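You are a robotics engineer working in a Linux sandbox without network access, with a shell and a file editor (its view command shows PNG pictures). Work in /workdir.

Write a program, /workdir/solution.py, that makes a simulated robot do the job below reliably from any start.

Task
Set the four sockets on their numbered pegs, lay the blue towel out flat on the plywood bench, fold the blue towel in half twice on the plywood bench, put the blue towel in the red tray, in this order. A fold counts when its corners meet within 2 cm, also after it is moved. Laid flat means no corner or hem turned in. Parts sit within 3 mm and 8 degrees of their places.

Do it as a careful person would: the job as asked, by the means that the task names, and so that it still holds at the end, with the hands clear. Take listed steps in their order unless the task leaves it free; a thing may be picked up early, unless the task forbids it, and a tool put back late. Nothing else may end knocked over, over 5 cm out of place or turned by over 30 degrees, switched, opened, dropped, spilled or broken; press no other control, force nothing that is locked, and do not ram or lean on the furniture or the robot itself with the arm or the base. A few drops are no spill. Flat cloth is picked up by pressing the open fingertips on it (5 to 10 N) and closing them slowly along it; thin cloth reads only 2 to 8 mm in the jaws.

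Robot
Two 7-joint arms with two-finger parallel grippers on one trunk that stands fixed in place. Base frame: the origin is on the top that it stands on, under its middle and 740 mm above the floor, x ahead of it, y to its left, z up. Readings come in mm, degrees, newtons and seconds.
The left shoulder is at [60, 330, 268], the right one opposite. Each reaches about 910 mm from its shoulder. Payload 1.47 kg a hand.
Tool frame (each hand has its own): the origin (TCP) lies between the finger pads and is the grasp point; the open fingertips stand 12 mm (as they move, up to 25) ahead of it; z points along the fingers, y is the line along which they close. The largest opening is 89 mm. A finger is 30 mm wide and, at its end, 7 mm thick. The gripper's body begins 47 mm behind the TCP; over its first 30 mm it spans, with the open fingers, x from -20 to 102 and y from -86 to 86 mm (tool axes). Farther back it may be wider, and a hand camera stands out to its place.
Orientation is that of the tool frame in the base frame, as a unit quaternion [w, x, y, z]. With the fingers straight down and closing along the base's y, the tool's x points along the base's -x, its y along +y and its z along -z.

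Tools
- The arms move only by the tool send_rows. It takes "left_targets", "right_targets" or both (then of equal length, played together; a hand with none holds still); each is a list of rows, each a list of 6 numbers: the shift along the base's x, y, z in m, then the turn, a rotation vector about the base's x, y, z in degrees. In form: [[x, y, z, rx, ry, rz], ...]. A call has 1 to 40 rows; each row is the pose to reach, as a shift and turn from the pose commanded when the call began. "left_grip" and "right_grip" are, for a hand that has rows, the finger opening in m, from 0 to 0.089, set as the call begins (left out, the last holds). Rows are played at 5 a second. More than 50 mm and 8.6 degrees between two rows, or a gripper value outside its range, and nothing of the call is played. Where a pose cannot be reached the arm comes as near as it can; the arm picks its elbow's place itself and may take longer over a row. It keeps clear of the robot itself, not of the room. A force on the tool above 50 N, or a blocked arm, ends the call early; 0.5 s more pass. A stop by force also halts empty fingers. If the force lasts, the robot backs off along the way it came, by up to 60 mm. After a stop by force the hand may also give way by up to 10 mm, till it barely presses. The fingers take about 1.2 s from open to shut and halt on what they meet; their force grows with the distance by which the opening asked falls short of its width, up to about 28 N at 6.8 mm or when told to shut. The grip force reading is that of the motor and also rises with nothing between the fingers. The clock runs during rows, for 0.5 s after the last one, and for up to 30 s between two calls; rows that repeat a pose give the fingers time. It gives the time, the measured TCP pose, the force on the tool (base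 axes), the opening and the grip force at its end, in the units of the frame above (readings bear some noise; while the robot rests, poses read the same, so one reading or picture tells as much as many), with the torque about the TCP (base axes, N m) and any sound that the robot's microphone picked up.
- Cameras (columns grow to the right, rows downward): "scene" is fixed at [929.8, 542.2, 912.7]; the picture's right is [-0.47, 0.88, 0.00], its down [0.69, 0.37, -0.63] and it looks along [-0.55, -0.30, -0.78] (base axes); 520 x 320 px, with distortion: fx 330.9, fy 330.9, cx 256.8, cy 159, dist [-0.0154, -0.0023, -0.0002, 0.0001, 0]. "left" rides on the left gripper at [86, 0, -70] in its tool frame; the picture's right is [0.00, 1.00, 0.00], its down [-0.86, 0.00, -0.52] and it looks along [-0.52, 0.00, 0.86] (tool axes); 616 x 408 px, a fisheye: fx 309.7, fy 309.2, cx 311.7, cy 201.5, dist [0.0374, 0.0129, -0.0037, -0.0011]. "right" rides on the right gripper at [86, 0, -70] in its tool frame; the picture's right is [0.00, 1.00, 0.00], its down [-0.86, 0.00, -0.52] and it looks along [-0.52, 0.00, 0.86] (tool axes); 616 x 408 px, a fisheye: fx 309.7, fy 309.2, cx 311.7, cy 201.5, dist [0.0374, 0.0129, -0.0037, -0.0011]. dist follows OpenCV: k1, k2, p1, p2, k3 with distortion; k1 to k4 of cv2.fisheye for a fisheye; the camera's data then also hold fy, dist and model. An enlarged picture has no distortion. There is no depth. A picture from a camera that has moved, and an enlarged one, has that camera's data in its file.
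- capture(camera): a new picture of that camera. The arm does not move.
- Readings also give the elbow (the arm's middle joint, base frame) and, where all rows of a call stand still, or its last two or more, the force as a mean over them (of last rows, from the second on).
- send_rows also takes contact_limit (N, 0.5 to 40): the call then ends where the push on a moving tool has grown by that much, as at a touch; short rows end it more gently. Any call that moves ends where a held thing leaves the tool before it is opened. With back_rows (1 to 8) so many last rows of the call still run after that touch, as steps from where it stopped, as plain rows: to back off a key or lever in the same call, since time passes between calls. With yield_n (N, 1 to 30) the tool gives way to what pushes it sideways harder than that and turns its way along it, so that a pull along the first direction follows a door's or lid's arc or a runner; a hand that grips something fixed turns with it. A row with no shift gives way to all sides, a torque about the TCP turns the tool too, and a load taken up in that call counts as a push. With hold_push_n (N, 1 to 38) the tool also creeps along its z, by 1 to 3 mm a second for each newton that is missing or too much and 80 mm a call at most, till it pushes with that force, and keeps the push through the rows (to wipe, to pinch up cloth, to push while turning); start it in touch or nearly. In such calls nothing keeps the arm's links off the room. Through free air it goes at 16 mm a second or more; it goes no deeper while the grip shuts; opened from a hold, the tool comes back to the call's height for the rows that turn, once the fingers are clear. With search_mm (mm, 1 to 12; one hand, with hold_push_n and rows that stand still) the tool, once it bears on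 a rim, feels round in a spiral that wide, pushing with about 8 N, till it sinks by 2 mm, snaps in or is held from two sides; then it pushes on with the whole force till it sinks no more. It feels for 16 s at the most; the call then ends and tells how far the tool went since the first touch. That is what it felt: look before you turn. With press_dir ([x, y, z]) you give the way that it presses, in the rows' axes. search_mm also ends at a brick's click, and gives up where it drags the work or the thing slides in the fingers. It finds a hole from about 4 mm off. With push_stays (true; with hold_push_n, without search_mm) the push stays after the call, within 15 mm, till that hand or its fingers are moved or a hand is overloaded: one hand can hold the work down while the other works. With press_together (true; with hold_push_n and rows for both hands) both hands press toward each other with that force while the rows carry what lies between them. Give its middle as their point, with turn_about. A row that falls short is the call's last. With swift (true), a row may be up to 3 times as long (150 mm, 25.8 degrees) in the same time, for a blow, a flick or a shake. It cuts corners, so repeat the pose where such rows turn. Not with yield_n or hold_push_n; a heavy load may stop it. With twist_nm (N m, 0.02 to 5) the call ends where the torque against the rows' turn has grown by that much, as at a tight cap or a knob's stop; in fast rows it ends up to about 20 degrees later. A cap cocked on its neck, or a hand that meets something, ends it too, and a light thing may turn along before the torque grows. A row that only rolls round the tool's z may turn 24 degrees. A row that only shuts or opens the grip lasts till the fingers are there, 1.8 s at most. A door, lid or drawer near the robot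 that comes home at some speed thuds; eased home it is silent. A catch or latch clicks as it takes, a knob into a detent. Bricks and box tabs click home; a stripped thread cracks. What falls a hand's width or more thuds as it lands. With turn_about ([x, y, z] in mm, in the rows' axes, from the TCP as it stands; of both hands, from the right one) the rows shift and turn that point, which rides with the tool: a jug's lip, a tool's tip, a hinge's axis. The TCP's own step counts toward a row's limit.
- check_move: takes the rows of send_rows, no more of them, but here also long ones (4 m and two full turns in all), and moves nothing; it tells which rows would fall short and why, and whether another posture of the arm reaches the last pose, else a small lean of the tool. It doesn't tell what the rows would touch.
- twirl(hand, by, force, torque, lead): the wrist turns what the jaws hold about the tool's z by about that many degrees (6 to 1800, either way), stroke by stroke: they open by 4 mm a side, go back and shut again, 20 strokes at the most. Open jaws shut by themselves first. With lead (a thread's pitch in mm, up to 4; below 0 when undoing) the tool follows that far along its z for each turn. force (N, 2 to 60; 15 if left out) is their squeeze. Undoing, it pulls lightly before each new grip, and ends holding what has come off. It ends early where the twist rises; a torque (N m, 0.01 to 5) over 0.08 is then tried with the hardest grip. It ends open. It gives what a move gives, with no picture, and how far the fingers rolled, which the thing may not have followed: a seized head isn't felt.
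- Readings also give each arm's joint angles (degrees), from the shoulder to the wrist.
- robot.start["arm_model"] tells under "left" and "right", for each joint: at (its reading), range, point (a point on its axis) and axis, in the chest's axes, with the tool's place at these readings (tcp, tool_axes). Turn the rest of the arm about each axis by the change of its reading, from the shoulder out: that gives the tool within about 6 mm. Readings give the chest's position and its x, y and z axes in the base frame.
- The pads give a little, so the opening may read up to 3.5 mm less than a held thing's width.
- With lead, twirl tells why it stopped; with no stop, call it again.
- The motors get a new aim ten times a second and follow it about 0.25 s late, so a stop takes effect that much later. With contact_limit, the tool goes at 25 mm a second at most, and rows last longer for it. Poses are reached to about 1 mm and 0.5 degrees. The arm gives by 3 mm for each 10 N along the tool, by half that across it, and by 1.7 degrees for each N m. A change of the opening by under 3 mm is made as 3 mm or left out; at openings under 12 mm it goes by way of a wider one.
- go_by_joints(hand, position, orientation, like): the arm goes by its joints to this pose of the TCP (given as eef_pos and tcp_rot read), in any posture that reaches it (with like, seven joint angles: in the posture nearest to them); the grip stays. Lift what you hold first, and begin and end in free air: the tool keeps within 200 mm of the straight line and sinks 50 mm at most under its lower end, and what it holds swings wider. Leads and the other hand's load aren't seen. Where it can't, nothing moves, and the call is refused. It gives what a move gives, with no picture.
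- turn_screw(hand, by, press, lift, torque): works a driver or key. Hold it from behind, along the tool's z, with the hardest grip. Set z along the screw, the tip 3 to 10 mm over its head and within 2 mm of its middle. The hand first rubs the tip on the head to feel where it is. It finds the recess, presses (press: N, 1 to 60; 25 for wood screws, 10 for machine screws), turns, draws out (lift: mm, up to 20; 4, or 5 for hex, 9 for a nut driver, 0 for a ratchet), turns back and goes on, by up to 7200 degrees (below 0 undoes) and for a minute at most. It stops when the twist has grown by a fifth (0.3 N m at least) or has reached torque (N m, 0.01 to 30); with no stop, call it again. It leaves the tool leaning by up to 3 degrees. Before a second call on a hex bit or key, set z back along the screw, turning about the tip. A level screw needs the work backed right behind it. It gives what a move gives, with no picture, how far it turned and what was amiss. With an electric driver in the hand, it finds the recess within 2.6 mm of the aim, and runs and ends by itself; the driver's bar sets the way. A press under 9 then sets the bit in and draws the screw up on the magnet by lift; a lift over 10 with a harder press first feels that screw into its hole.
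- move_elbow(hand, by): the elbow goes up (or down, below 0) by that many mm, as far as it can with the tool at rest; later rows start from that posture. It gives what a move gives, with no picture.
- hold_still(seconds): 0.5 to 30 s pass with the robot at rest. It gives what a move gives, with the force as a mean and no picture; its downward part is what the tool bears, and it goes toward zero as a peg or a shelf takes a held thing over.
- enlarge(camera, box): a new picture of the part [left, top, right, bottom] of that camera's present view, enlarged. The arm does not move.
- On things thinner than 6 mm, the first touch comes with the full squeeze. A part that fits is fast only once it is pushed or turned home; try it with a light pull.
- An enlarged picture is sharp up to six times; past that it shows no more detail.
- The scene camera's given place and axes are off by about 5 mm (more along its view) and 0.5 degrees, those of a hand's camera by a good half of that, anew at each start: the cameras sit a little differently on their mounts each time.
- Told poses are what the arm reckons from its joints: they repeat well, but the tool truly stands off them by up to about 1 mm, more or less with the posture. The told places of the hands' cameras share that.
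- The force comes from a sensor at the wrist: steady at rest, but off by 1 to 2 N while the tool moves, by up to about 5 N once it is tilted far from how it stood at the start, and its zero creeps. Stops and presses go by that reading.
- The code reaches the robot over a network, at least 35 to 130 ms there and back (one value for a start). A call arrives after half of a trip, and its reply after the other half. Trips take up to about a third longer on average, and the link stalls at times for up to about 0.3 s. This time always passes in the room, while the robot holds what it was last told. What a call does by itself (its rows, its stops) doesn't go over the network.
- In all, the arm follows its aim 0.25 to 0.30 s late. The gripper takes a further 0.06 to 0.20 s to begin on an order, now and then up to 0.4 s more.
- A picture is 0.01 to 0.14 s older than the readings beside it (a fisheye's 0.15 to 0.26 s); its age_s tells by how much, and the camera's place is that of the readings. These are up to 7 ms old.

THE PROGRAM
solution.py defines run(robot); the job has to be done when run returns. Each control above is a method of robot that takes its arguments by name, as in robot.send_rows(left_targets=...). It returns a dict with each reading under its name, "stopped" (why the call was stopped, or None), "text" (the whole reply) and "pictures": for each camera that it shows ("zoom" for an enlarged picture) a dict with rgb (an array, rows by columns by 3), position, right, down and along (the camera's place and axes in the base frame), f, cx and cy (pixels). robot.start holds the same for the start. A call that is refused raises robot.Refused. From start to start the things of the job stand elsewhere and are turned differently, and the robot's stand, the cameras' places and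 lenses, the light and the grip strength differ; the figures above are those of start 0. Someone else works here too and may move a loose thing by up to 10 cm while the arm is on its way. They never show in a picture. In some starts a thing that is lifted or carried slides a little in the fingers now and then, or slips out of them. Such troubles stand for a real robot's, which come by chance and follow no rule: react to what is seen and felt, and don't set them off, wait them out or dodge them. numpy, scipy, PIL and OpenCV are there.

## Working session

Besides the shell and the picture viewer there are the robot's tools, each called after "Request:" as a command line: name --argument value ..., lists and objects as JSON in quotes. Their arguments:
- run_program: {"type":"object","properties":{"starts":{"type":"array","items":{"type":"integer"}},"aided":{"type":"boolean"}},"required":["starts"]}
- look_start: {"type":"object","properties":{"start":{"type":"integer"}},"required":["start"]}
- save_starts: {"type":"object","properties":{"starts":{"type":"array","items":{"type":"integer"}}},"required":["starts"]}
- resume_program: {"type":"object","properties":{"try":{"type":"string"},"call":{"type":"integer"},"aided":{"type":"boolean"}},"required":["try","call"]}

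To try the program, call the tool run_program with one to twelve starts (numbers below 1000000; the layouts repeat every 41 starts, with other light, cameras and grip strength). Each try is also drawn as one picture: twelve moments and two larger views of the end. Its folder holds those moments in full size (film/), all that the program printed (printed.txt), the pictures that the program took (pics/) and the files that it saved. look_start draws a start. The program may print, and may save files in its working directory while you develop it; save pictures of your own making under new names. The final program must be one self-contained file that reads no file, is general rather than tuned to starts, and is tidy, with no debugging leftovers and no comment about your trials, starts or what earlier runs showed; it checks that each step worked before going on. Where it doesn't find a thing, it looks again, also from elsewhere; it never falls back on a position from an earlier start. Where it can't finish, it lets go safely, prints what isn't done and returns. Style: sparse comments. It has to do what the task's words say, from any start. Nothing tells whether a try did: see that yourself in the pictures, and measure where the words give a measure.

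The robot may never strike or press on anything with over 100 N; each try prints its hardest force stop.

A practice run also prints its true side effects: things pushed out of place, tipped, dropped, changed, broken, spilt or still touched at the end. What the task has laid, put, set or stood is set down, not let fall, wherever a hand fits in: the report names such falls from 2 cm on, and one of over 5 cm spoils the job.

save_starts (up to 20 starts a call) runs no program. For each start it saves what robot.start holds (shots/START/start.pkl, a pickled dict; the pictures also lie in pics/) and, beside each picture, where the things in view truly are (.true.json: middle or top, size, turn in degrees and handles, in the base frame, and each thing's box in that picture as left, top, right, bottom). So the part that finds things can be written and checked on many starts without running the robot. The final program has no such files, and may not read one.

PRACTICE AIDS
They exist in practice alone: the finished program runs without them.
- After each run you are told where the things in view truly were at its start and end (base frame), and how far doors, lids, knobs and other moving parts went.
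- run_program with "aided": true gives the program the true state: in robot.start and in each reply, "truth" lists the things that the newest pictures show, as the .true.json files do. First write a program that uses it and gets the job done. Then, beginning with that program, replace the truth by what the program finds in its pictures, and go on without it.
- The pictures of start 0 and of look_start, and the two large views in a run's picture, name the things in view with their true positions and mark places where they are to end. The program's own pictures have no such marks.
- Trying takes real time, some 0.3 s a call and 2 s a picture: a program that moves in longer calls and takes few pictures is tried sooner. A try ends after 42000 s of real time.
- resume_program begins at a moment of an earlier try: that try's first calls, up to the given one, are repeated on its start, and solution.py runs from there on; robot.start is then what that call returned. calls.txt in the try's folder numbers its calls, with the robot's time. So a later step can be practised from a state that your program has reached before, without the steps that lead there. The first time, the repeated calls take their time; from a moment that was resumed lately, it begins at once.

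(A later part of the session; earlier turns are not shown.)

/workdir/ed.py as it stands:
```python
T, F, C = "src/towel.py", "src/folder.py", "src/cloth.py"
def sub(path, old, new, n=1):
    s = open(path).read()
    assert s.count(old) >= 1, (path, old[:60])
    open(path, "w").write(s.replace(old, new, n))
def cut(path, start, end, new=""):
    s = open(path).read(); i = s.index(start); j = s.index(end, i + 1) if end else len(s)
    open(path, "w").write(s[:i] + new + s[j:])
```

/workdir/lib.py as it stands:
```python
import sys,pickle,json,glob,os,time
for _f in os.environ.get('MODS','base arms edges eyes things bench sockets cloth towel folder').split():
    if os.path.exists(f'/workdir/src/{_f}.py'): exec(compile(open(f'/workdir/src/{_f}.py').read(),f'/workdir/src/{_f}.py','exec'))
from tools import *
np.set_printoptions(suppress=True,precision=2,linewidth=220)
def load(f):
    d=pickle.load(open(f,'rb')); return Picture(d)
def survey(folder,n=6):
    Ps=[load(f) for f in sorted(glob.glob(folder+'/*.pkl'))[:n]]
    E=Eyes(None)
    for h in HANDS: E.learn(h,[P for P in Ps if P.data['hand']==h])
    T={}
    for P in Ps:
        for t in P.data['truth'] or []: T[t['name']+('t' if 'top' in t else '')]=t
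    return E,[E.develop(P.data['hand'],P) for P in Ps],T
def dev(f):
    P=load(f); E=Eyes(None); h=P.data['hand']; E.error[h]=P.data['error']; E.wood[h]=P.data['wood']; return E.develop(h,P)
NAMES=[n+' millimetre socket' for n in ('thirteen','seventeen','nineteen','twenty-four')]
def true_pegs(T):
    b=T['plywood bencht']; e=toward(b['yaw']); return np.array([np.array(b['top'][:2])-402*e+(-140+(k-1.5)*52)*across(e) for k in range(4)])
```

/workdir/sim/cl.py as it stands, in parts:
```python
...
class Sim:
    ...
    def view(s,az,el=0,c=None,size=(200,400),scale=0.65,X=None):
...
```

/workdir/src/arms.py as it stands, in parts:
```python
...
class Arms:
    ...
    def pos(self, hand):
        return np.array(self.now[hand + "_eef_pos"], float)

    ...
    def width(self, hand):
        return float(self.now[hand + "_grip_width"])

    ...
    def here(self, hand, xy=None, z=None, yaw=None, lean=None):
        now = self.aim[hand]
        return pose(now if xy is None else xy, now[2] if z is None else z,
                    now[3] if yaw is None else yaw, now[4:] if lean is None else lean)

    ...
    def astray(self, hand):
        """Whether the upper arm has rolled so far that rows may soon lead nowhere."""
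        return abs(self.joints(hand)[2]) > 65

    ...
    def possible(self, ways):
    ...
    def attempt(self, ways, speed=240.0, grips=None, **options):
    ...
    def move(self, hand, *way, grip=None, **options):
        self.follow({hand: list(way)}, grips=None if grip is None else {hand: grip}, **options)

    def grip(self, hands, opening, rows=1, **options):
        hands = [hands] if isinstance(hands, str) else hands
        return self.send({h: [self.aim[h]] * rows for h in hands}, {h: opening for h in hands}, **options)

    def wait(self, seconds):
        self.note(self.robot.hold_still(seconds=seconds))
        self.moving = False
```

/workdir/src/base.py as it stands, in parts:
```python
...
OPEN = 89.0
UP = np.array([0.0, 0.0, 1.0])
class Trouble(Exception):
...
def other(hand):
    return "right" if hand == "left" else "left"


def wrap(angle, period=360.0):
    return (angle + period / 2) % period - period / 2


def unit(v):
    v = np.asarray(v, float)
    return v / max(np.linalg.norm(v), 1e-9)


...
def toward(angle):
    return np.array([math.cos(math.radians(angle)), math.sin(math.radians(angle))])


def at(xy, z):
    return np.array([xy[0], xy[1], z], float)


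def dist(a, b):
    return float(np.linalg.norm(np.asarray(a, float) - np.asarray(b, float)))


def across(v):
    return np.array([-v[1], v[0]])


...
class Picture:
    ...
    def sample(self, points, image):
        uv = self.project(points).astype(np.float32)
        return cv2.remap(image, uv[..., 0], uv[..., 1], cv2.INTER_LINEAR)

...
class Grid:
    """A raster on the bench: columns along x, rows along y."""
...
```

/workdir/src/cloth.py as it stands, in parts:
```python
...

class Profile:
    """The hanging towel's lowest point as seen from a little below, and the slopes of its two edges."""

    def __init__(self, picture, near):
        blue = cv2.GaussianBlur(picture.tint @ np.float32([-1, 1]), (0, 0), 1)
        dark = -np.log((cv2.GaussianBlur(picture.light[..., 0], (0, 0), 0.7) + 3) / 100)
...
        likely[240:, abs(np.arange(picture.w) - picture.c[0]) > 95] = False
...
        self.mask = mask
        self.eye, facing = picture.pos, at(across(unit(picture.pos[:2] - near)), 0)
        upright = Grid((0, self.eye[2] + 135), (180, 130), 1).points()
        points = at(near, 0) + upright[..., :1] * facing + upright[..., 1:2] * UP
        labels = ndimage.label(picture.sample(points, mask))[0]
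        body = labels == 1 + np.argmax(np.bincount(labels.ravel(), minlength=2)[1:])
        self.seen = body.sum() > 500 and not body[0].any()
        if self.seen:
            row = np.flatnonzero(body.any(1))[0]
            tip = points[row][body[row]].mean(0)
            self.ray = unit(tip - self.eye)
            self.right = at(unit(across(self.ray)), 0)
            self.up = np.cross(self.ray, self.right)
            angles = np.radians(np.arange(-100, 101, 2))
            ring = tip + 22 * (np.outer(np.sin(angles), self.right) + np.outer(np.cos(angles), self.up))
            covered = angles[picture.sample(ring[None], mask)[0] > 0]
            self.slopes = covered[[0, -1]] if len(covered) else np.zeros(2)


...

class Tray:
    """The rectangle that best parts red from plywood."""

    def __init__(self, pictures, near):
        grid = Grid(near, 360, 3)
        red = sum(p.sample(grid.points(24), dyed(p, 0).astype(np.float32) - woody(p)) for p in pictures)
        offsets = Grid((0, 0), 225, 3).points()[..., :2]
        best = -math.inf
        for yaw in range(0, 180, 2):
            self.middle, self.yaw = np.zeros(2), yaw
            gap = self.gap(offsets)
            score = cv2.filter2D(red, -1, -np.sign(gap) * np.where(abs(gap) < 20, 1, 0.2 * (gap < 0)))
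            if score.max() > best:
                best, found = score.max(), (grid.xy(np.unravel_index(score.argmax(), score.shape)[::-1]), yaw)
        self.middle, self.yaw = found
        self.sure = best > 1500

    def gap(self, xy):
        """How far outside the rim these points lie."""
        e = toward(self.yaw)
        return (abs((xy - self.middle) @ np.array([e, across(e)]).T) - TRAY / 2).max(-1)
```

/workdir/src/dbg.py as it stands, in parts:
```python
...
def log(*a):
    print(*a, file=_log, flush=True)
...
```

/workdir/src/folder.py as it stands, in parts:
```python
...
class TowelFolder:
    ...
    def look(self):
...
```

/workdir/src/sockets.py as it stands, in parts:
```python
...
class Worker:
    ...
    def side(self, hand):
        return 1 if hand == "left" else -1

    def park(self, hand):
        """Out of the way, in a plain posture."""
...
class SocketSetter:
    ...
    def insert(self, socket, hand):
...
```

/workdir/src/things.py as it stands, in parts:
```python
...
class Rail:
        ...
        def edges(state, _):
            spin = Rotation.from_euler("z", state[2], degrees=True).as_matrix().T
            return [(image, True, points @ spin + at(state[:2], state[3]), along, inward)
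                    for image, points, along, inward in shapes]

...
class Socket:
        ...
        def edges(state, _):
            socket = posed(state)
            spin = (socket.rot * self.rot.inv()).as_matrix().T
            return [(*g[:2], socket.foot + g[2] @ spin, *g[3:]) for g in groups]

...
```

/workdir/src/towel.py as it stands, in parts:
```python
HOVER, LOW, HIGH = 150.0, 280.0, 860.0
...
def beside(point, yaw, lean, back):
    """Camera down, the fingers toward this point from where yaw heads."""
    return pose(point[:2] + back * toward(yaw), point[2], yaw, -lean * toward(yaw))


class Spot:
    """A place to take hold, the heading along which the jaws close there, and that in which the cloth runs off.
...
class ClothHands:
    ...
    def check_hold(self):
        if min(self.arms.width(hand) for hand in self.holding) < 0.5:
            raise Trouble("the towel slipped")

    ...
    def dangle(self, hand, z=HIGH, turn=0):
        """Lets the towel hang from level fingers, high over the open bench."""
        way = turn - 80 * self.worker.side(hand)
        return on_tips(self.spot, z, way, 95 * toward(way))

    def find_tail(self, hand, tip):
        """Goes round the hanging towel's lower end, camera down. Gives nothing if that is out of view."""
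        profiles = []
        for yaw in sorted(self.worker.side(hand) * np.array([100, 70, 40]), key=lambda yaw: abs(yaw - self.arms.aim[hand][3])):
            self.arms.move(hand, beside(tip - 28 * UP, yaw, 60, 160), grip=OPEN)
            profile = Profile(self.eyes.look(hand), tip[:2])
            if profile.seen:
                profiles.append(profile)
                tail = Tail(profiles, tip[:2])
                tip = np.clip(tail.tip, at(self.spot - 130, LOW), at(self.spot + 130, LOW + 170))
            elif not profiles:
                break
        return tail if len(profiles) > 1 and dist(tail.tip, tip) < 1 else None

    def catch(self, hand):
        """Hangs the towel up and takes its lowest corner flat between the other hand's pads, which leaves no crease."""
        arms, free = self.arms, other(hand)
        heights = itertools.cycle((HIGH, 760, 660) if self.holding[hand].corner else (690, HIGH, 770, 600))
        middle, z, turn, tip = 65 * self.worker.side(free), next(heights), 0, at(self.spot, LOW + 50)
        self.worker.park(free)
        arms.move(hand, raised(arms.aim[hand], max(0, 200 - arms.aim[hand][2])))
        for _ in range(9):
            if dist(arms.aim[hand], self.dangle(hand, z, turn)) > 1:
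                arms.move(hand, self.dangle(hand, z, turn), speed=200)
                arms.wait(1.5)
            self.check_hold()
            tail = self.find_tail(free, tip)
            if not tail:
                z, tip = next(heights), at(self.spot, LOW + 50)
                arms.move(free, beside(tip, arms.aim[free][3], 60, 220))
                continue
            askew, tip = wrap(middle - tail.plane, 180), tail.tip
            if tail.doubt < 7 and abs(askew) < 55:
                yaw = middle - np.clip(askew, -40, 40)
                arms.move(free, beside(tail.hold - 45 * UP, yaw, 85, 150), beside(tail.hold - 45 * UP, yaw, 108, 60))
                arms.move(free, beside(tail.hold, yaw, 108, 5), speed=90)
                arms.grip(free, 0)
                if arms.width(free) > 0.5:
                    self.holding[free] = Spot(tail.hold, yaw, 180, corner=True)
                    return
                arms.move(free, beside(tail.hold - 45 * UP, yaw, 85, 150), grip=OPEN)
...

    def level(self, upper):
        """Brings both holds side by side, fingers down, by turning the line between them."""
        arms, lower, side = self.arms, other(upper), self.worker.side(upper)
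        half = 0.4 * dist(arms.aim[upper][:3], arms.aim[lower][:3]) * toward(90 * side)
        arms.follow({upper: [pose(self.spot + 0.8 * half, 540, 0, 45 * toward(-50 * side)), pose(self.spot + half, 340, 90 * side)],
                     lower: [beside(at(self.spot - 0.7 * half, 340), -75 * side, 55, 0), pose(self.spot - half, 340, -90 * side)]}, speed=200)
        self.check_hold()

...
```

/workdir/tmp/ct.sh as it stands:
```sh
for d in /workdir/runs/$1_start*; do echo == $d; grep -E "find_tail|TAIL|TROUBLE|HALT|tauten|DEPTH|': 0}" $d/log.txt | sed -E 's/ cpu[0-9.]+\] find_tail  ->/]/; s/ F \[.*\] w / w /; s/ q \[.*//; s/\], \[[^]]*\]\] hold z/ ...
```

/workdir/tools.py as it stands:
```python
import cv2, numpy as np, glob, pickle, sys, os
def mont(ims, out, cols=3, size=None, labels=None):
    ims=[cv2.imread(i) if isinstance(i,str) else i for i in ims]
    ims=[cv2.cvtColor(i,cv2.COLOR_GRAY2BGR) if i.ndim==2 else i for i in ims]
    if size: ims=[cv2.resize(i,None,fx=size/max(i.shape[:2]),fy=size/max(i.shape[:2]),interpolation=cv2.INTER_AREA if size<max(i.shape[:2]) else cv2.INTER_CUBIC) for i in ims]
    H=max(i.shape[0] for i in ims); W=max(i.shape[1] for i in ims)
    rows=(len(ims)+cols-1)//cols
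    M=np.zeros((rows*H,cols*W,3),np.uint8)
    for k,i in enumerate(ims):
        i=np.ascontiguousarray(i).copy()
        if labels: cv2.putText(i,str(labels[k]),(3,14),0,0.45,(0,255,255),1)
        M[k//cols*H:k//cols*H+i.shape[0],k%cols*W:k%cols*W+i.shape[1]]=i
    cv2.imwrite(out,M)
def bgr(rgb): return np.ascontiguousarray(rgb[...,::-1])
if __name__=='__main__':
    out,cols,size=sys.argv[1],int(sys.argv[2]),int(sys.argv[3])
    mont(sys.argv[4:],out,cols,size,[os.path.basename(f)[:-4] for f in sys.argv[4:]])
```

View /workdir/tmp/m.png

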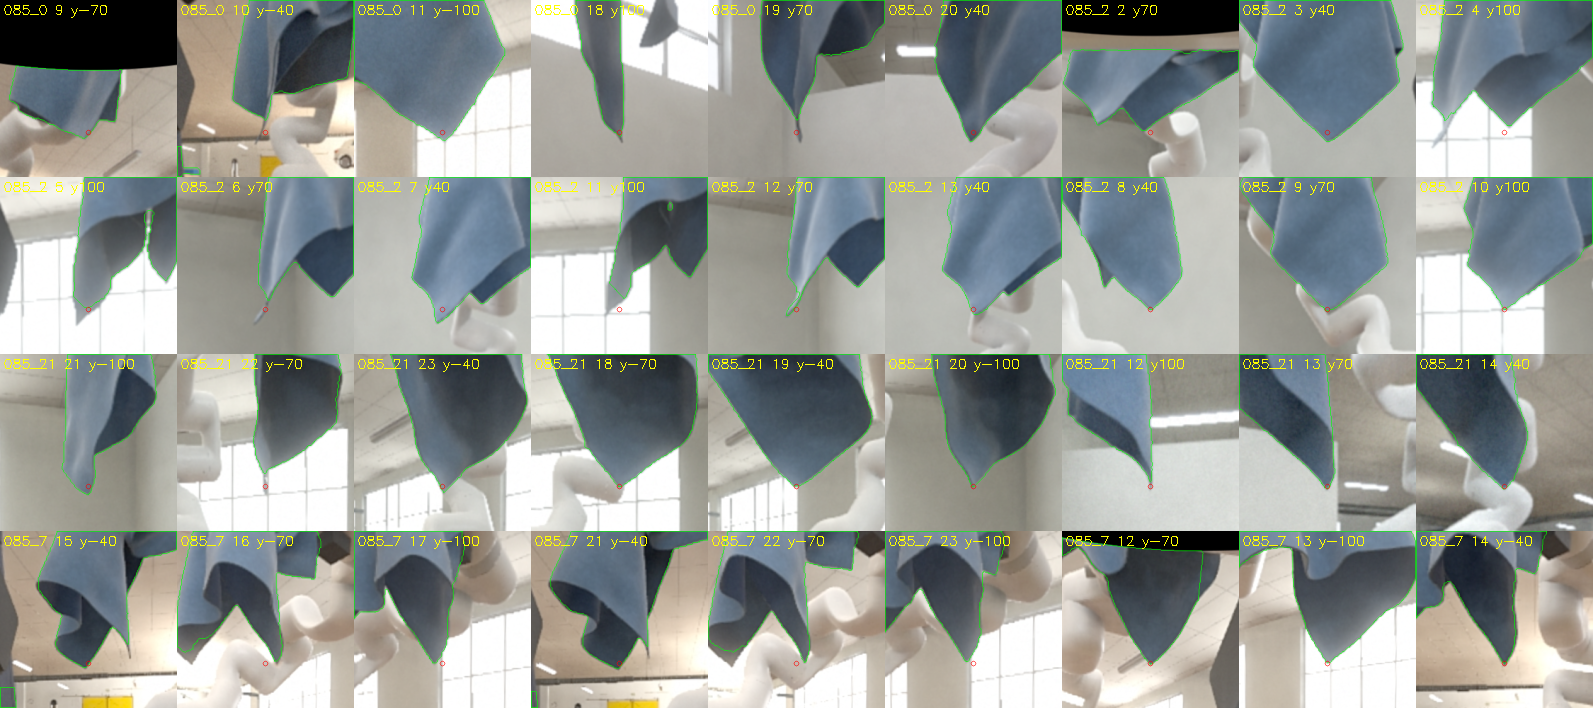

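```bash
cd /workdir && python3 - <<'E'
from ed import *
cut(C, "class Profile:", "class Tray:", '''class Sight:
    """The line of sight to a hanging corner, and the slopes of its two edges."""

    def __init__(self, picture, mask, tip):
        self.eye, self.ray = picture.pos, unit(tip - picture.pos)
        self.right = at(unit(across(self.ray)), 0)
        self.up = np.cross(self.ray, self.right)
        angles = np.radians(np.arange(-80, 81, 2))
        ring = tip + 22 * (np.outer(np.sin(angles), self.right) + np.outer(np.cos(angles), self.up))
        covered = angles[picture.sample(ring[None], mask)[0] > 0]
        self.slopes = covered[[0, -1]] if len(covered) else np.zeros(2)

    def short(self, tip):
        """Seen edge on, a corner ends too soon."""
        return (self.eye - tip) @ self.up

    def misfit(self, tip):
        short = self.short(tip)
        return [(self.eye - tip) @ self.right / (2 + max(0, short) / 3), short / (9 if short > 0 else 1.5)]


def low_points(picture, near):
    """The lowest points of the towel that hangs near this place, seen from a little below."""
    blue = cv2.GaussianBlur(picture.tint @ np.float32([-1, 1]), (0, 0), 1)
    dark = -np.log((cv2.GaussianBlur(picture.light[..., 0], (0, 0), 0.7) + 3) / 100)
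    likely = (blue + 0.4 * dark > 0.65) & (blue > 0.6)
    likely[240:, abs(np.arange(picture.w) - picture.c[0]) > 95] = False
    core = ndimage.binary_opening(likely & (blue > 0.8), np.ones((3, 3)))
    mask = ndimage.binary_dilation(core, iterations=60, mask=likely).astype(np.uint8)
    upright = Grid((0, picture.pos[2] + 135), (180, 130), 1).points()
    points = at(near, 0) + upright[..., :1] * at(across(unit(picture.pos[:2] - near)), 0) + upright[..., 1:2] * UP
    labels = ndimage.label(picture.sample(points, mask))[0]
    body = labels == 1 + np.argmax(np.bincount(labels.ravel(), minlength=2)[1:])
    if body.sum() < 500 or body[0].any():
        return []
    bottom = np.where(body.any(0), body.argmax(0), 999)
    lows, count = ndimage.label((bottom == ndimage.minimum_filter1d(bottom, 31)) & (bottom < bottom.min() + 35))
    columns = [int(np.median(np.flatnonzero(lows == k + 1))) for k in range(count)]
    return [Sight(picture, mask, points[bottom[u], u]) for u in sorted(columns, key=lambda u: bottom[u])[:3]]


class Tail:
    """The square corner that best explains some sights: its tip, a point just inside it and the heading of its plane."""

    def __init__(self, views, near):
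        def fit(sights):
            def misfit(tip):
                return np.r_[np.ravel([s.misfit(tip) for s in sights]), (tip[:2] - near[:2]) / 80]

            return optimize.least_squares(misfit, near, loss="soft_l1"), sights

        found, sights = min(map(fit, itertools.product(*views)), key=lambda f: f[0].cost + f[0].x[2] / 15)
        self.tip, self.doubt = found.x, found.cost
        tilts = range(-40, 41, 8)
        guesses = np.array(list(itertools.product(range(0, 180, 5), tilts, tilts, (29, 37, 45))))
        turns, half = Rotation.from_euler("ZXY", guesses[:, :3], degrees=True), np.radians(guesses[:, 3])
        hems = np.array([turns.apply(np.c_[side * np.sin(half), 0 * half, np.cos(half)]) for side in (1, -1)])
        cost = (((guesses[:, 1:] - [0, 0, 45]) / [15, 15, 8]) ** 2).sum(1)
        for s in sights:
            slopes = np.sort(np.arctan2(hems @ s.right, hems @ s.up), axis=0).T
            errors = slopes - (s.slopes if s.short(self.tip) < 6 else slopes.mean(1, keepdims=True))
            cost += 3 * np.log1p((errors / 0.2) ** 2).sum(1)
        best = np.argmin(cost)
        self.plane, self.hold = guesses[best, 0], self.tip + 19 * unit(hems[:, best].sum(0))
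        self.guess, self.cost = guesses[best], cost[best]


''')
cut(T, "    def find_tail(", "    def level(", '''    def find_tail(self, hand, tip):
        """Goes round the hanging towel's lower end, camera down. Gives nothing if that is out of view."""
        arms, views = self.arms, []
        yaws = self.worker.side(hand) * np.array([97, 67, 37]) - np.clip(tip[1], -40, 40) / 5
        for yaw in yaws[::1 if abs(arms.aim[hand][3]) > 55 else -1]:
            arms.attempt({hand: [beside(tip - 28 * UP, yaw, 60, 160)]}, grips={hand: OPEN})
            sights = low_points(self.eyes.look(hand), tip[:2])
            if sights:
                views.append(sights)
                tail = Tail(views, tip)
                tip = np.clip(tail.tip, at(self.spot - 130, LOW), at(self.spot + 130, LOW + 170))
            elif not views:
                break
        return tail if len(views) > 1 and dist(tail.tip, tip) < 1 else None

    def close_on(self, hand, tail):
        """Comes up from below, the pads as nearly along the corner's plane as may be. Tells whether it holds."""
        arms, options = self.arms, []
        for yaw in self.worker.side(hand) * np.arange(15, 106, 5):
            way = [beside(tail.hold - 45 * UP, yaw, 85, 130), beside(tail.hold - 45 * UP, yaw, 108, 60), beside(tail.hold, yaw, 108, 5)]
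            askew = abs(wrap(yaw - tail.plane, 180))
            if askew < 28:
                options.append((askew + abs(abs(yaw) - 55) / 4, way))
        for _, way in sorted(options, key=lambda o: o[0]):
            if arms.possible({hand: way}):
                arms.move(hand, *way[:2])
                arms.move(hand, way[2], speed=90)
                arms.grip(hand, 0)
                if arms.width(hand) > 0.5:
                    self.holding[hand] = Spot(tail.hold, 0, 180, corner=True)
                    return True
                arms.move(hand, way[0], grip=OPEN)
                break
        return False

    def catch(self, hand):
        """Hangs the towel up and takes its lowest corner flat between the other hand's pads, which leaves no crease."""
        arms, free = self.arms, other(hand)
        heights = itertools.cycle((HIGH, 760, 660) if self.holding[hand].corner else (670, 590, 760, HIGH))
        z, turns, tip = next(heights), [0], at(self.spot, LOW + 50)
        if arms.astray(free) or dist(arms.aim[free][:2], self.spot) < 150 or arms.aim[free][2] < 280:
            self.worker.park(free)
        if arms.aim[hand][2] < 200:
            arms.move(hand, arms.here(hand, z=200))
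        for _ in range(9):
            if len(turns) > 1 or dist(arms.aim[hand], self.dangle(hand, z, turns[0])) > 1:
                arms.move(hand, *(self.dangle(hand, z, turn) for turn in turns), speed=200)
                arms.wait(1)
            self.check_hold()
            tail, turn = self.find_tail(free, tip), turns[-1]
            if not tail:
                z, turns, tip = next(heights), [turn], at(self.spot, LOW + 50)
                arms.attempt({free: [beside(tip, 60 * self.worker.side(free), 60, 220)]})
            elif tail.doubt < 3.5 and self.close_on(free, tail):
                return
            else:
                askew = 55 * self.worker.side(free) - tail.plane
                more = min((t - turn for t in range(-45, 46, 5) if abs(t - turn) > 18), key=lambda t: abs(wrap(askew - t, 180)))
                turns = np.linspace(turn, turn + more, 5)
                tip = at(self.spot, 0) + Rotation.from_euler("z", more, degrees=True).apply(tail.tip - at(self.spot, 0))
        raise Trouble("no corner was caught")

''')
E
cat > tmp/te.py <<'E'
import sys,re,os; sys.path.insert(0,'/workdir')
from lib import *
for d in sorted(sum((glob.glob(f'runs/{r}_*') for r in sys.argv[1:]),[])):
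    L=open(d+'/log.txt').read()
    for n,c in re.findall(r'#(\d+) cpu[^\n]*find_tail  -> Tail[^\n]*\n +TAIL (\[\[.*\]\])',L):
        n=int(n); c=np.array(eval(c))
        Ps=[dev(glob.glob(d+'/%03d*.pkl'%k)[0]) for k in range(n-2,n+1)]
        a=Ps[-1].data['aim']; near=at(a[:2]-160*toward(a[3]),a[2]+28); t0=time.time()
        V=[v for v in (low_points(P,near[:2]) for P in Ps) if v]
        T=Tail(V,near); e=min((T.tip-q for q in c),key=np.linalg.norm)
        print(d[5:],n,[len(v) for v in V],e.round(),'d%.1f'%T.doubt,T.guess,'c%.1f'%T.cost,'%.1fs'%(time.time()-t0))
E
python3 tmp/te.py 084 085
```

```text
084_start1 5 [1, 1, 1] [3. 2. 2.] d0.3 [120   8   0  45] c1.5 0.1s
084_start1 8 [1, 1, 1] [1. 0. 1.] d0.0 [45  8  0 45] c1.6 0.1s
084_start1 11 [1, 1, 1] [2. 1. 2.] d0.4 [120   0   0  45] c4.1 0.1s
084_start1 14 [1, 1, 1] [ 1.  0. -1.] d0.9 [80  0  0 45] c1.4 0.1s
084_start1 17 [1, 1, 1] [1. 1. 1.] d9.4 [165   8   0  37] c3.5 0.1s
084_start13 5 [1, 2] [-2.  3.  1.] d0.2 [130   0   0  45] c5.9 0.1s
084_start13 8 [1, 1] [-3.  3.  1.] d0.0 [85  0  0 45] c0.1 0.1s
084_start13 11 [1, 1, 2] [-1. -2. -1.] d0.1 [155   0   8  45] c1.2 0.1s
084_start13 14 [2, 2, 1] [-1. -1.  1.] d0.5 [75  0  0 45] c1.8 0.1s
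084_start13 17 [1, 1, 2] [ 2. -1. -1.] d0.3 [135  -8   0  45] c2.7 0.1s
085_start0 11 [1, 1, 1] [-1.  3.  2.] d1.5 [155  24   8  45] c5.9 0.1s
085_start0 14 [1, 1, 1] [2. 1. 2.] d0.3 [95  0 16 45] c7.5 0.1s
085_start0 17 [1, 1, 1] [-1.  2. -2.] d0.1 [120   8  16  45] c4.3 0.1s
085_start0 20 [1, 1, 1] [ 5.  6. -1.] d1.1 [70  8 16 45] c4.4 0.1s
085_start1 4 [1, 1, 1] [-3.  3. -5.] d1.6 [165  24  16  45] c7.0 0.1s
085_start1 7 [1, 1, 1] [ 1.  2. -1.] d0.1 [15 -8 16 45] c3.2 0.1s
085_start13 4 [1, 1, 2] [-1. -1. -0.] d0.0 [120 -16   8  45] c4.0 0.1s
085_start13 7 [1, 1, 1] [ 1.  0. -1.] d0.1 [170   0  -8  45] c0.8 0.1s
085_start13 10 [1, 1, 1] [ 2. -0. -0.] d0.1 [30 -8  8 37] c2.3 0.1s
085_start2 4 [2, 1, 2] [-1. -1. -0.] d2.0 [120 -32   0  45] c6.4 0.1s
085_start2 7 [2, 2, 2] [-1.  1. -0.] d0.3 [135  -8   0  45] c8.2 0.2s
085_start2 10 [2, 1, 1] [-2. -2. -1.] d0.0 [165 -24   8  45] c5.0 0.1s
085_start2 13 [2, 2, 1] [-4. -2. -1.] d2.2 [100 -24   8  37] c7.1 0.1s
085_start2 16 [1, 2, 2] [-5. -2.  0.] d2.0 [95 -8 16 45] c4.7 0.1s
085_start2 19 [2, 2, 1] [-4. -2.  0.] d2.0 [100 -24   8  37] c7.3 0.1s
085_start2 22 [1, 2, 2] [-5. -3. -1.] d2.1 [100 -16   8  37] c4.9 0.1s
085_start2 25 [2, 2, 1] [-3.  0. -0.] d2.5 [100  -8  16  45] c8.0 0.1s
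085_start2 28 [1, 2, 2] [-5. -3.  0.] d2.0 [95 -8 16 45] c4.6 0.1s
085_start21 11 [1, 1, 1] [ 0. -2.  0.] d0.0 [150   8   0  45] c0.9 0.1s
085_start21 14 [1, 1, 1] [-1. -2.  1.] d0.2 [120   8  -8  37] c3.5 0.1s
085_start21 17 [1, 1, 1] [ 0. -0. -0.] d0.1 [15 -8  0 45] c1.7 0.1s
085_start21 20 [1, 1, 1] [-0.  2.  0.] d0.1 [ 40 -16   8  45] c3.7 0.1s
085_start21 23 [1, 1, 1] [-2.  0.  0.] d1.1 [105  -8   8  45] c3.2 0.1s
085_start21 26 [1, 1, 1] [-0.  0.  0.] d1.0 [105  -8   8  45] c3.5 0.1s
085_start21 29 [1, 1, 1] [-1. -0. -1.] d1.0 [105  -8   8  45] c2.0 0.1s
085_start21 32 [1, 1, 1] [-1.  0.  0.] d0.9 [105  -8   8  45] c3.3 0.1s
085_start7 14 [1, 1, 2] [ 1. -0.  0.] d0.0 [170  -8  -8  45] c1.7 0.1s
085_start7 17 [2, 2, 2] [ 1. -3.  1.] d0.8 [135  -8   0  37] c3.0 0.2s
085_start7 20 [1, 1, 2] [ 2. -1.  1.] d0.0 [25  8  8 45] c1.0 0.1s
085_start7 23 [1, 2, 2] [  1. -33. -15.] d2.0 [85 -8 -8 45] c11.6 0.1s
085_start7 26 [1, 1, 1] [-0. -1. -2.] d0.0 [145  -8 -16  45] c3.6 0.1s
085_start7 29 [1, 1, 1] [-2. -0. -1.] d0.1 [110 -16 -16  45] c4.7 0.1s
```

```bash
cd /workdir && sed -n 80,380p src/sockets.py
```

```text
            raise Trouble("not on its peg: socket " + ", ".join(str(SIZES[k]) for k in range(4) if k not in self.seated))

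    def step(self, k):
        """Finds the socket and brings it one move nearer to its peg."""
        socket = self.locate(k)
        if socket is None:
            self.missing.append(k)
            return
        self.bench.sockets[k] = socket
        if self.sits(socket):
            self.seated.add(k)
            return
        lying = socket.tilt > 45
        for moves in (self.standing_up, self.rolling_out) if lying else (self.onto_peg, self.passing_on):
            plan = self.choose(socket, moves(socket))
            if plan:
                self.transfer(socket, *plan, to_peg=moves == self.onto_peg)
                return
        raise Trouble("no way to take the socket")

    def sits(self, socket):
        return (dist(socket.foot[:2], self.bench.rail.peg(socket.k)) < 3.5 and socket.tilt < 5
                and abs(socket.foot[2] - RAIL_TOP) < 2.5)

    def use(self, hand):
        self.worker.park(other(hand))
        if self.arms.astray(hand):
            self.worker.park(hand)
        self.busy = hand

    def switching(self, hand):
        return 0.8 if self.busy == other(hand) else 0.0

    def look_from(self, xy, z, then=None, opening=OPEN):
        """Brings a hand over xy, best one that also reaches the next place."""
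        arms, options = self.arms, []
        for hand in HANDS:
            onward = 0 if then is None else min(
                [9.0] + [arms.strain(hand, pitched(then, 48, arms.azimuth(hand, then), p)) for p in PITCHES])
            own = []
            for turn, pitch, back in itertools.product(range(-120, 121, 30), PITCHES[:4], (0, 40)):
                yaw = arms.azimuth(hand, xy) + turn
                p = pitched(xy + back * toward(yaw), z, yaw, pitch)
                cost = min(arms.strain(hand, pitched(xy, GRIP_Z, yaw, pitch)), 20) + arms.strain(hand, p) / 4
                if cost < math.inf:
                    cost += onward + self.switching(hand) + self.crowding(p, opening) + back / 20
                    cost += 4 * self.bench.lookup(self.bench.cloth, xy + np.outer([20, 30, 40], toward(yaw))).mean()
                    cost += 8 * sum(dist(xy, old) < 30 and abs(wrap(yaw - was)) < 50 for old, was in self.blind)
                    own.append((cost + abs(yaw - arms.aim[hand][3]) / 400, hand, p))
            options += sorted(own, key=lambda o: o[0])[:6]
        for cost, hand, p in sorted(options, key=lambda o: o[0]):
            if cost < math.inf:
                self.use(hand)
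                way = arms.way(hand, p, self.hop(hand, p))
                if arms.possible({hand: way}) and not arms.attempt({hand: way}, grips={hand: opening}):
                    return hand
        if options:
            raise Trouble("no way to the socket")
        return None

    def measure_rail(self):
        bench = self.bench
        for k in (1.5, 0.5, 2.5):
            hand = self.look_from(bench.rail.peg(k), 190)
            if hand:
                picture = self.eyes.zoom(hand, at(bench.rail.middle, RAIL_TOP), 115)
                guess = Rail.spot([picture]) or bench.rail
                rail, matched = guess.refined(picture, range(4), (5, 3, 1.5, 0.8), (9, 9, 5, 1))
                if matched >= 4:
                    bench.rail = rail
                    return

    def locate(self, k):
        bench = self.bench
        last = bench.sockets[k].middle[:2] if k in bench.sockets else None

        def places():
            if last is not None:
                yield last
                hand = self.look_from(last, 280)
                if hand:
                    yield from bench.candidates([self.eyes.look(hand)], k)[:2]
            for views in (VIEWS[1:], MORE_VIEWS):
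                self.busy = None
                yield from bench.candidates(self.worker.survey(views), k)[:3]

        for xy in places():
            for _ in range(3):
                hand = self.look_from(xy, 115, bench.rail.peg(k), 2 * RADII[k] + 14)
                if not hand:
                    break
                picture = self.eyes.zoom(hand, at(xy, 15), 48)
                socket = Socket.find(picture, k, xy)
                if socket is None:
                    self.blind.append((xy, self.arms.aim[hand][3]))
                    if picture.sample(Grid(xy, 14, 2).points(), woody(picture).astype(np.float32)).mean() > 0.8:
                        break
                elif dist(socket.middle[:2], xy) < 22:
                    return socket
                else:
                    xy = socket.middle[:2]
        return None

    def crowding(self, p, opening, without=None):
        """A cost for coming near things; without bound where the hand would touch them."""
        points = p[:3] + tool_rot(p).apply(hand_points(opening))
        if (points[:, 2] - self.bench.height(points[:, :2], without, cloth=0)).min() < 1.5:
            return math.inf
        snug = (points[:, 2] < self.bench.height(points[:, :2], without, 9) + 8).mean()
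        on_cloth = (points[:, 2] < 55 * self.bench.lookup(self.bench.cloth, points)).any()
        return 15 * snug + 3 * on_cloth + 6 * sum(dist(p, old) < 20 for old in self.spoilt)

    def yaws(self, hand, xy, yaw, period):
        easy = self.arms.easy_yaw(hand, xy, yaw, period)
        return [easy + n * period for n in range(-int(150 / period + 0.5), int(150 / period + 0.5) + 1)]

    def onto_peg(self, socket):
        rail = self.bench.rail
        peg = rail.peg(socket.k)
        for hand, pitch in itertools.product(HANDS, PITCHES):
            z = GRIP_Z + abs(pitch) / 12
            for yaw in self.yaws(hand, socket.foot, socket.yaw(), 15):
                ends = self.yaws(hand, peg, yaw + rail.yaw - socket.yaw(), 90)
                yield (hand, pitched(socket.foot, socket.foot[2] + z, yaw, pitch), 2 * socket.radius, 14,
                       [pitched(peg, RAIL_TOP + z, end, pitch) for end in ends])

    def passing_on(self, socket):
        """To a place that the other hand reaches as well."""
        places = self.bench.clearing(socket.k, np.array([300.0, 0.0]))
        for hand, pitch in itertools.product(HANDS, PITCHES + (-40, 28)):
            z = GRIP_Z + abs(pitch) / 12
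            for yaw, spare in itertools.product(self.yaws(hand, socket.foot, 0, 15), (14, 6)):
                yield (hand, pitched(socket.foot, socket.foot[2] + z, yaw, pitch), 2 * socket.radius, spare,
                       [pitched(xy, z, self.arms.azimuth(hand, xy), pitch) for xy in places[:3]])

    def standing_up(self, socket):
        """Taken aslant by its sides and swung through a quarter turn."""
        floor = max(0, socket.middle[2] - socket.radius)
        for hand, (turn, pitch, after) in itertools.product(HANDS, ((0, -30, 60), (180, 60, -30))):
            afar = self.arms.shoulder[hand][:2] + 470 * self.arms.outward(hand, socket.middle)
            places = self.bench.clearing(socket.k, socket.middle[:2])[:3] + self.bench.clearing(socket.k, afar)[:4]
            z = floor + 3 + 24 * math.cos(math.radians(pitch)) + 15 * abs(math.sin(math.radians(pitch)))
            yaw = self.arms.easy_yaw(hand, socket.middle, heading(socket.axis) + turn)
            grasp = pitched(socket.foot + 33 * socket.axis, z, yaw, pitch)
            ends = [pitched(xy + math.copysign(z - socket.middle[2], turn - 1) * toward(end), 33, end, after)
                    for xy in places for end in self.yaws(hand, xy, 0, 45)]
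            yield hand, grasp, 2 * socket.radius, 14, ends

    def rolling_out(self, socket):
        """Taken from above by its sides or its ends and laid where it can be stood up."""
        places = self.bench.clearing(socket.k, socket.middle[:2] + [40, 0])
        floor = max(0, socket.middle[2] - socket.radius)
        for hand, turn, pitch in itertools.product(HANDS, (0, 90, 180, 270), (0, -15)):
            yaw = self.arms.easy_yaw(hand, socket.middle, heading(socket.axis) + turn)
            for shift, spare in itertools.product((0, -7, 7, -13, 13) + (() if turn % 180 else (-21, 21)), (12, 6)):
                xy = socket.middle[:2] + (shift - 24 * math.sin(math.radians(pitch))) * toward(yaw)
                z = 27.5 + abs(pitch) / 5
                ends = [pitched(p, z, self.arms.easy_yaw(hand, p, self.arms.azimuth(hand, p) + turn + a), pitch)
                        for p in places[:4] if dist(p, xy) > 30 for a in (-60, 0, 60)]
                yield hand, pitched(xy, floor + z, yaw, pitch), LENGTH if turn % 180 else 2 * socket.radius, spare, ends

    def carry_way(self, socket, hand, grasp, end, width, over):
        """From the grasp to just over the end, no higher than it takes to clear what stands between."""
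        arms, rot = self.arms, tool_rot(grasp)
        skin = [socket.foot + d * socket.axis + socket.rot.apply(at(socket.radius * toward(a), 0))
                for a in range(0, 360, 30) for d in (0, LENGTH / 2, LENGTH)]
        points = np.r_[hand_points(width), rot.inv().apply(skin - grasp[:3])]
        level = arms.way(hand, end, 999, grasp)[:-1]
        path = level[:1]
        for a, b in zip(level, level[1:]):
            legs = math.ceil(max(dist(a[:2], b[:2]) / 30, (abs(b[3] - a[3]) + dist(a[4:], b[4:])) / 8.3, 1))
            path += list(np.linspace(a, b, 3 * legs + 1)[1:])
        heights = []
        for p in path:
            spots, margin = tool_rot(p).apply(points), min(8, 2 + min(dist(p[:2], q[:2]) for q in (grasp, end)) / 3)
            heights.append(10 + (self.bench.height(p[:2] + spots[:, :2], socket.k, margin) - spots[:, 2]).max())
        heights = ndimage.maximum_filter1d(heights, 7)[::3]
        heights[0], heights[-1] = max(heights[0], grasp[2] + 8), max(heights[-1], end[2] + over)
        heights = np.minimum(np.maximum.accumulate(heights), np.maximum.accumulate(heights[::-1])[::-1])
        return [raised(p, z - p[2]) for p, z in zip(path[::3], heights)] + [raised(end, over)]

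    def choose(self, socket, moves):
        arms, options, known = self.arms, [], {}

        def cost(hand, p, opening):
            key = (hand, opening, *np.round(p, 1))
            if key not in known:
                known[key] = arms.strain(hand, p)
                if known[key] < math.inf:
                    known[key] += self.crowding(p, opening, socket.k)
            return known[key]

        for hand, grasp, width, spare, ends in moves:
            first = cost(hand, grasp, width + spare) + self.switching(hand) + abs(grasp[3] - arms.aim[hand][3]) / 400
            first += 6 / spare + dist(grasp[:2], socket.middle[:2]) / 20
            for end in ends if first < math.inf else ():
                total = first + cost(hand, end, width + 8) + abs(end[3] - grasp[3]) / 300 + dist(end[:2], grasp[:2]) / 400
                if total < math.inf:
                    options.append((total, hand, grasp, width, spare, end))
        refused = set()
        for _, hand, grasp, width, spare, end in sorted(options, key=lambda o: o[0]):
            keys = (hand, *np.round(grasp)), (hand, *np.round(end))
            if len(refused) > 24:
                break
            if refused.isdisjoint(keys):
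                self.use(hand)
                way = arms.way(hand, grasp, self.hop(hand, grasp)) + [raised(grasp, z) for z in (6, 12, 20)]
                if not arms.possible({hand: way}):
                    refused.add(keys[0])
                elif not arms.possible({hand: way + self.carry_way(socket, hand, grasp, end, width, 20) + [end]}):
                    refused.add(keys[1])
                else:
                    return hand, grasp, width, spare, end
        return None

    def hop(self, hand, goal):
        return 115 if dist(self.arms.aim[hand][:2], goal[:2]) < 60 else TRAVEL

    def transfer(self, socket, hand, grasp, width, spare, end, to_peg):
        arms, k = self.arms, socket.k
        peg = self.bench.rail.peg(k)
        self.spoilt.append(grasp)
        arms.move(hand, *arms.way(hand, raised(grasp, 30), self.hop(hand, grasp)), grip=width + spare)
        if not arms.attempt({hand: [grasp]}, contact_limit=8) or arms.pos(hand)[2] < grasp[2] + 3:
            arms.grip(hand, 0)
        if abs(arms.width(hand) - width) < 3:
            grasp = arms.aim[hand]
            try:
                arms.follow({hand: self.carry_way(socket, hand, grasp, end, width, 40 if to_peg else 8)}, speed=150)
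                if to_peg:
                    self.insert(self.moved(socket, grasp, arms.aim[hand]), hand)
                else:
                    self.set_down(hand, end)
            except Trouble:
                if arms.width(hand) > width - 4:
                    self.put_back(self.moved(socket, grasp, arms.aim[hand]), hand, grasp, width)
            socket = self.moved(socket, grasp, arms.aim[hand])
            self.bench.sockets[k] = socket if arms.width(hand) > width - 4 else Socket(k, at(socket.middle, 0))
        arms.grip(hand, max(arms.width(hand), width) + 8)
        arms.withdraw(hand, 115)
        if to_peg and dist(socket.foot[:2], peg) < 8:
            picture = self.eyes.zoom(hand, at(peg, 30), 40)
            seen, mark = Socket(k, at(peg, RAIL_TOP)).fitted(picture, (2.5, 1.2, 0.6), (3, 3, 2), (2, 2, 0.01))
            if mark > 0.55 and self.sits(seen):
                self.bench.sockets[k] = seen
                self.seated.add(k)

    def moved(self, socket, old, new):
        return socket.carried(tool_rot(new) * tool_rot(old).inv(), old[:3], new[:3])

    def set_down(self, hand, end):
        self.arms.attempt({hand: [raised(end, -4)]}, contact_limit=3)

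    def put_back(self, socket, hand, place, width):
        arms = self.arms
        if dist(arms.aim[hand][:2], place[:2]) > 5:
            arms.attempt({hand: self.carry_way(socket, hand, arms.aim[hand], place, width, 8)}, speed=150)
        self.set_down(hand, arms.here(hand, z=place[2]))

    def held(self, socket, hand, picture):
        """Its pose in the fingers, where it may have slid or tipped."""
        rot, tcp = self.arms.rot(hand), self.arms.pos(hand)
        jaws = rot.apply([0, 1, 0])
        socket = Socket(socket.k, socket.foot - ((socket.foot - tcp) @ jaws) * jaws, socket.rot)
        best, mark = socket.refined(picture, (1.5, 0.8, 0.5), (0.8, 0.8, 0.5), (0.7, 0.7, 0.01))
        patches = [m[2] for m in marks(picture, socket.k, socket.foot[2] + 10) if dist(m[0], socket.foot[:2]) < 30]
        for tip, drop in itertools.product((0, -7, 7, -15, 15, -25, 25), (0, 6, 12)) if patches else ():
            if mark > 0.8:
                break
            guess = socket.carried(Rotation.from_rotvec(tip * jaws, degrees=True), socket.middle, socket.middle - drop * UP)
            guess = guess.band_match(picture, max(patches, key=len))[0]
            guess, score = guess.refined(picture, (3, 1.5, 0.8, 0.5), (4, 4, 4), (5, 5, 0.01))
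            if score > mark + 0.03:
                best, mark = guess, score
        return best if mark > 0.5 else socket

    def insert(self, socket, hand):
        arms, bench, k = self.arms, self.bench, socket.k
        over = arms.aim[hand]
        for _ in range(2):
            picture = self.eyes.zoom(hand, (socket.middle + at(bench.rail.peg(k), RAIL_TOP)) / 2, 55)
            socket = self.held(socket, hand, picture)
            bare = [j for j in range(4) if j not in self.seated]
            rail, matched = bench.rail.refined(picture, bare, (2.5, 1.2, 0.6), (3, 3, 0.4, 0.7))
            if matched:
                bench.rail = rail
            upright = Rotation.align_vectors([UP], [socket.axis])[0]
            spin = wrap(bench.rail.yaw - heading((upright * socket.rot).apply([1, 0, 0])), 90)
            turn = Rotation.from_euler("z", spin, degrees=True) * upright
            now = arms.aim[hand]
            home = at(bench.rail.peg(k), RAIL_TOP + bench.rail.lift) + turn.apply(now[:3] - socket.foot)
            home = pose_of(home, turn * tool_rot(now), now[3])
            arms.move(hand, raised(home, 36), raised(home, 18), speed=80)
            arms.attempt({hand: [raised(home, -4)]}, contact_limit=12)
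            if arms.pos(hand)[2] > home[2] + 2 and arms.width(hand) > 15:
                arms.send({hand: [arms.aim[hand]] * 3}, hold_push_n=14, search_mm=4, press_dir=[0, 0, -1])
            if arms.pos(hand)[2] < home[2] + 2.5 or arms.width(hand) < 15:
                return
            arms.move(hand, arms.here(hand, z=over[2]), over, speed=80)
            socket = self.moved(socket, now, over)
        raise Trouble("the socket does not go on")
```

```bash
cd /workdir && grep -vE "^s towel|refined" runs/081_start17/log.txt | sed -E 's/ q \[.*//; s/ +/ /g; s/HALT stopped in row.*changed/TOUCH/; s/ cpu[0-9.]+//' | cut -c1-170 | tail -42
```

```text
 {'left': 89.0, 'right': 89.0} l t 398.9 [300.5 149.4 230.6] [ 0. 10. -7.] F [0.3 0.4 0. ] w 88.8 0.0
 {'left': 89.0, 'right': 89.0} r t 398.9 [ 298.3 -150.5 229.7] [ 0. 10. 7.] F [ 0.2 -0.1 0.2] w 88.8 0.1
 {'left': 89.0, 'right': 89.0} l t 402.6 [520.1 331.1 299.6] [50. 12. -0.] F [0.2 0.5 0. ] w 88.8 0.1
 {'left': 89.0, 'right': 89.0} r t 402.6 [ 519.1 -330.5 299.5] [-50. 12. -0.] F [0.2 0. 0. ] w 88.8 0.0
 {'left': 89.0, 'right': 89.0} l t 406.5 [239.1 569.3 260.4] [90. 7. 10.] F [ 0.1 0.3 -0.1] w 88.8 0.0
 {'left': 89.0, 'right': 89.0} r t 406.5 [ 238.4 -569.6 259.3] [-90. 7. -10.] F [ 0.2 0.3 -0.2] w 88.8 0.0
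 impossible {'right': '[ 308.1 -245.6 115. 138.7 -0. 0. ]'} row 4: the arm would meet the robot's body; short by 12.0 mm and 56.0 
 impossible {'right': '[ 308.1 -245.6 115. 138.7 9. -7.9]'} row 4: the arm would meet the robot's body; short by 5.0 mm and 18.0 d
 impossible {'right': '[ 278. -219.3 115. 138.7 -0. 0. ]'} row 5: the arm would meet the robot's body; short by 10.0 mm and 53.0 
 impossible {'right': '[ 308.1 -245.6 115. 138.7 18. -15.8]'} row 4: the arm would meet the robot's body; short by 10.0 mm and 46.0 
 impossible {'right': '[ 308.1 -245.6 115. 138.7 25.6 -22.4]'} row 4: the arm would meet the robot's body; short by 17.0 mm and 79.0 
 impossible {'right': '[ 278. -219.3 115. 138.7 9. -7.9]'} row 5: the arm would meet the robot's body; short by 9.0 mm and 49.0 d
 impossible {'left': '[ 308.1 -245.6 115. -156.7 -0. -0. ]'} row 5: joint 7 at its end (1 is at the shoulder); short by 49.0 mm and
 impossible {'left': '[ 308.1 -245.6 115. -186.7 -0. 0. ]'} row 4: joint 7 at its end (1 is at the shoulder); short by 33.0 mm and
 {'left': 42.0} l t 419.4 [ 308.2 -245.8 115.4] [-37. 0. -0.] F [0.2 0.5 0.2] w 41.7 0.0
[419.4 #66] look_from ([ 308.1 -245.6], 115, [ 264. -301.9], 42.00) -> left
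[420.5 #67] find (2, [ 308.1 -245.6]) -> None
 impossible {'right': '[ 308.1 -245.6 115. 138.7 -0. 0. ]'} row 6: the arm would meet the robot's body; short by 3.0 mm and 15.0 d
 impossible {'right': '[ 308.1 -245.6 115. 138.7 9. -7.9]'} row 6: the arm would meet the robot's body; short by 4.0 mm and 17.0 d
 impossible {'right': '[ 278. -219.3 115. 138.7 -0. 0. ]'} row 4: the arm would meet the robot's body; short by 5.0 mm and 14.0 d
 impossible {'right': '[ 308.1 -245.6 115. 138.7 18. -15.8]'} row 6: the arm would meet the robot's body; short by 5.0 mm and 22.0 d
 impossible {'right': '[ 308.1 -245.6 115. 138.7 25.6 -22.4]'} row 6: the arm would meet the robot's body; short by 14.0 mm and 64.0 
 impossible {'right': '[ 278. -219.3 115. 138.7 9. -7.9]'} row 4: the arm would meet the robot's body; short by 8.0 mm and 24.0 d
 impossible {'left': '[ 308.1 -245.6 115. -156.7 -0. -0. ]'} row 5: joint 7 at its end (1 is at the shoulder); short by 49.0 mm and
 impossible {'left': '[ 308.1 -245.6 115. -186.7 -0. 0. ]'} row 4: joint 7 at its end (1 is at the shoulder); short by 33.0 mm and
 {'left': 42.0} l t 437.0 [ 307.7 -245.8 115.2] [-97. -0. -0.] F [0.1 0.7 0.4] w 41.7 0.1
[437.0 #67] look_from ([ 308.1 -245.6], 115, [ 264. -301.9], 42.00) -> left
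[438.1 #68] find (2, [ 308.1 -245.6]) -> None
 impossible {'right': '[ 308.1 -245.6 115. 138.7 -0. 0. ]'} row 6: the arm would meet the robot's body; short by 3.0 mm and 15.0 d
 impossible {'right': '[ 308.1 -245.6 115. 138.7 9. -7.9]'} row 6: the arm would meet the robot's body; short by 4.0 mm and 17.0 d
 impossible {'right': '[ 278. -219.3 115. 138.7 -0. 0. ]'} row 4: the arm would meet the robot's body; short by 5.0 mm and 14.0 d
 impossible {'right': '[ 308.1 -245.6 115. 138.7 18. -15.8]'} row 6: the arm would meet the robot's body; short by 5.0 mm and 22.0 d
 impossible {'right': '[ 308.1 -245.6 115. 138.7 25.6 -22.4]'} row 6: the arm would meet the robot's body; short by 14.0 mm and 64.0 
 impossible {'right': '[ 278. -219.3 115. 138.7 9. -7.9]'} row 4: the arm would meet the robot's body; short by 8.0 mm and 24.0 d
 impossible {'left': '[ 308.1 -245.6 115. -156.7 -0. -0. ]'} row 5: joint 7 at its end (1 is at the shoulder); short by 49.0 mm and
 impossible {'left': '[ 308.1 -245.6 115. -186.7 -0. 0. ]'} row 4: joint 7 at its end (1 is at the shoulder); short by 33.0 mm and
 {'left': 42.0} l t 452.8 [ 308.2 -246.1 115.3] [23. 0. 0.] F [0.4 0.4 0.1] w 41.7 0.1
[452.8 #68] look_from ([ 308.1 -245.6], 115, [ 264. -301.9], 42.00) -> left
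[454.1 #69] find (2, [ 308.1 -245.6]) -> None
[454.1 #69] locate (2) -> None
TROUBLE end not on its peg: socket 19
END 454.1
```

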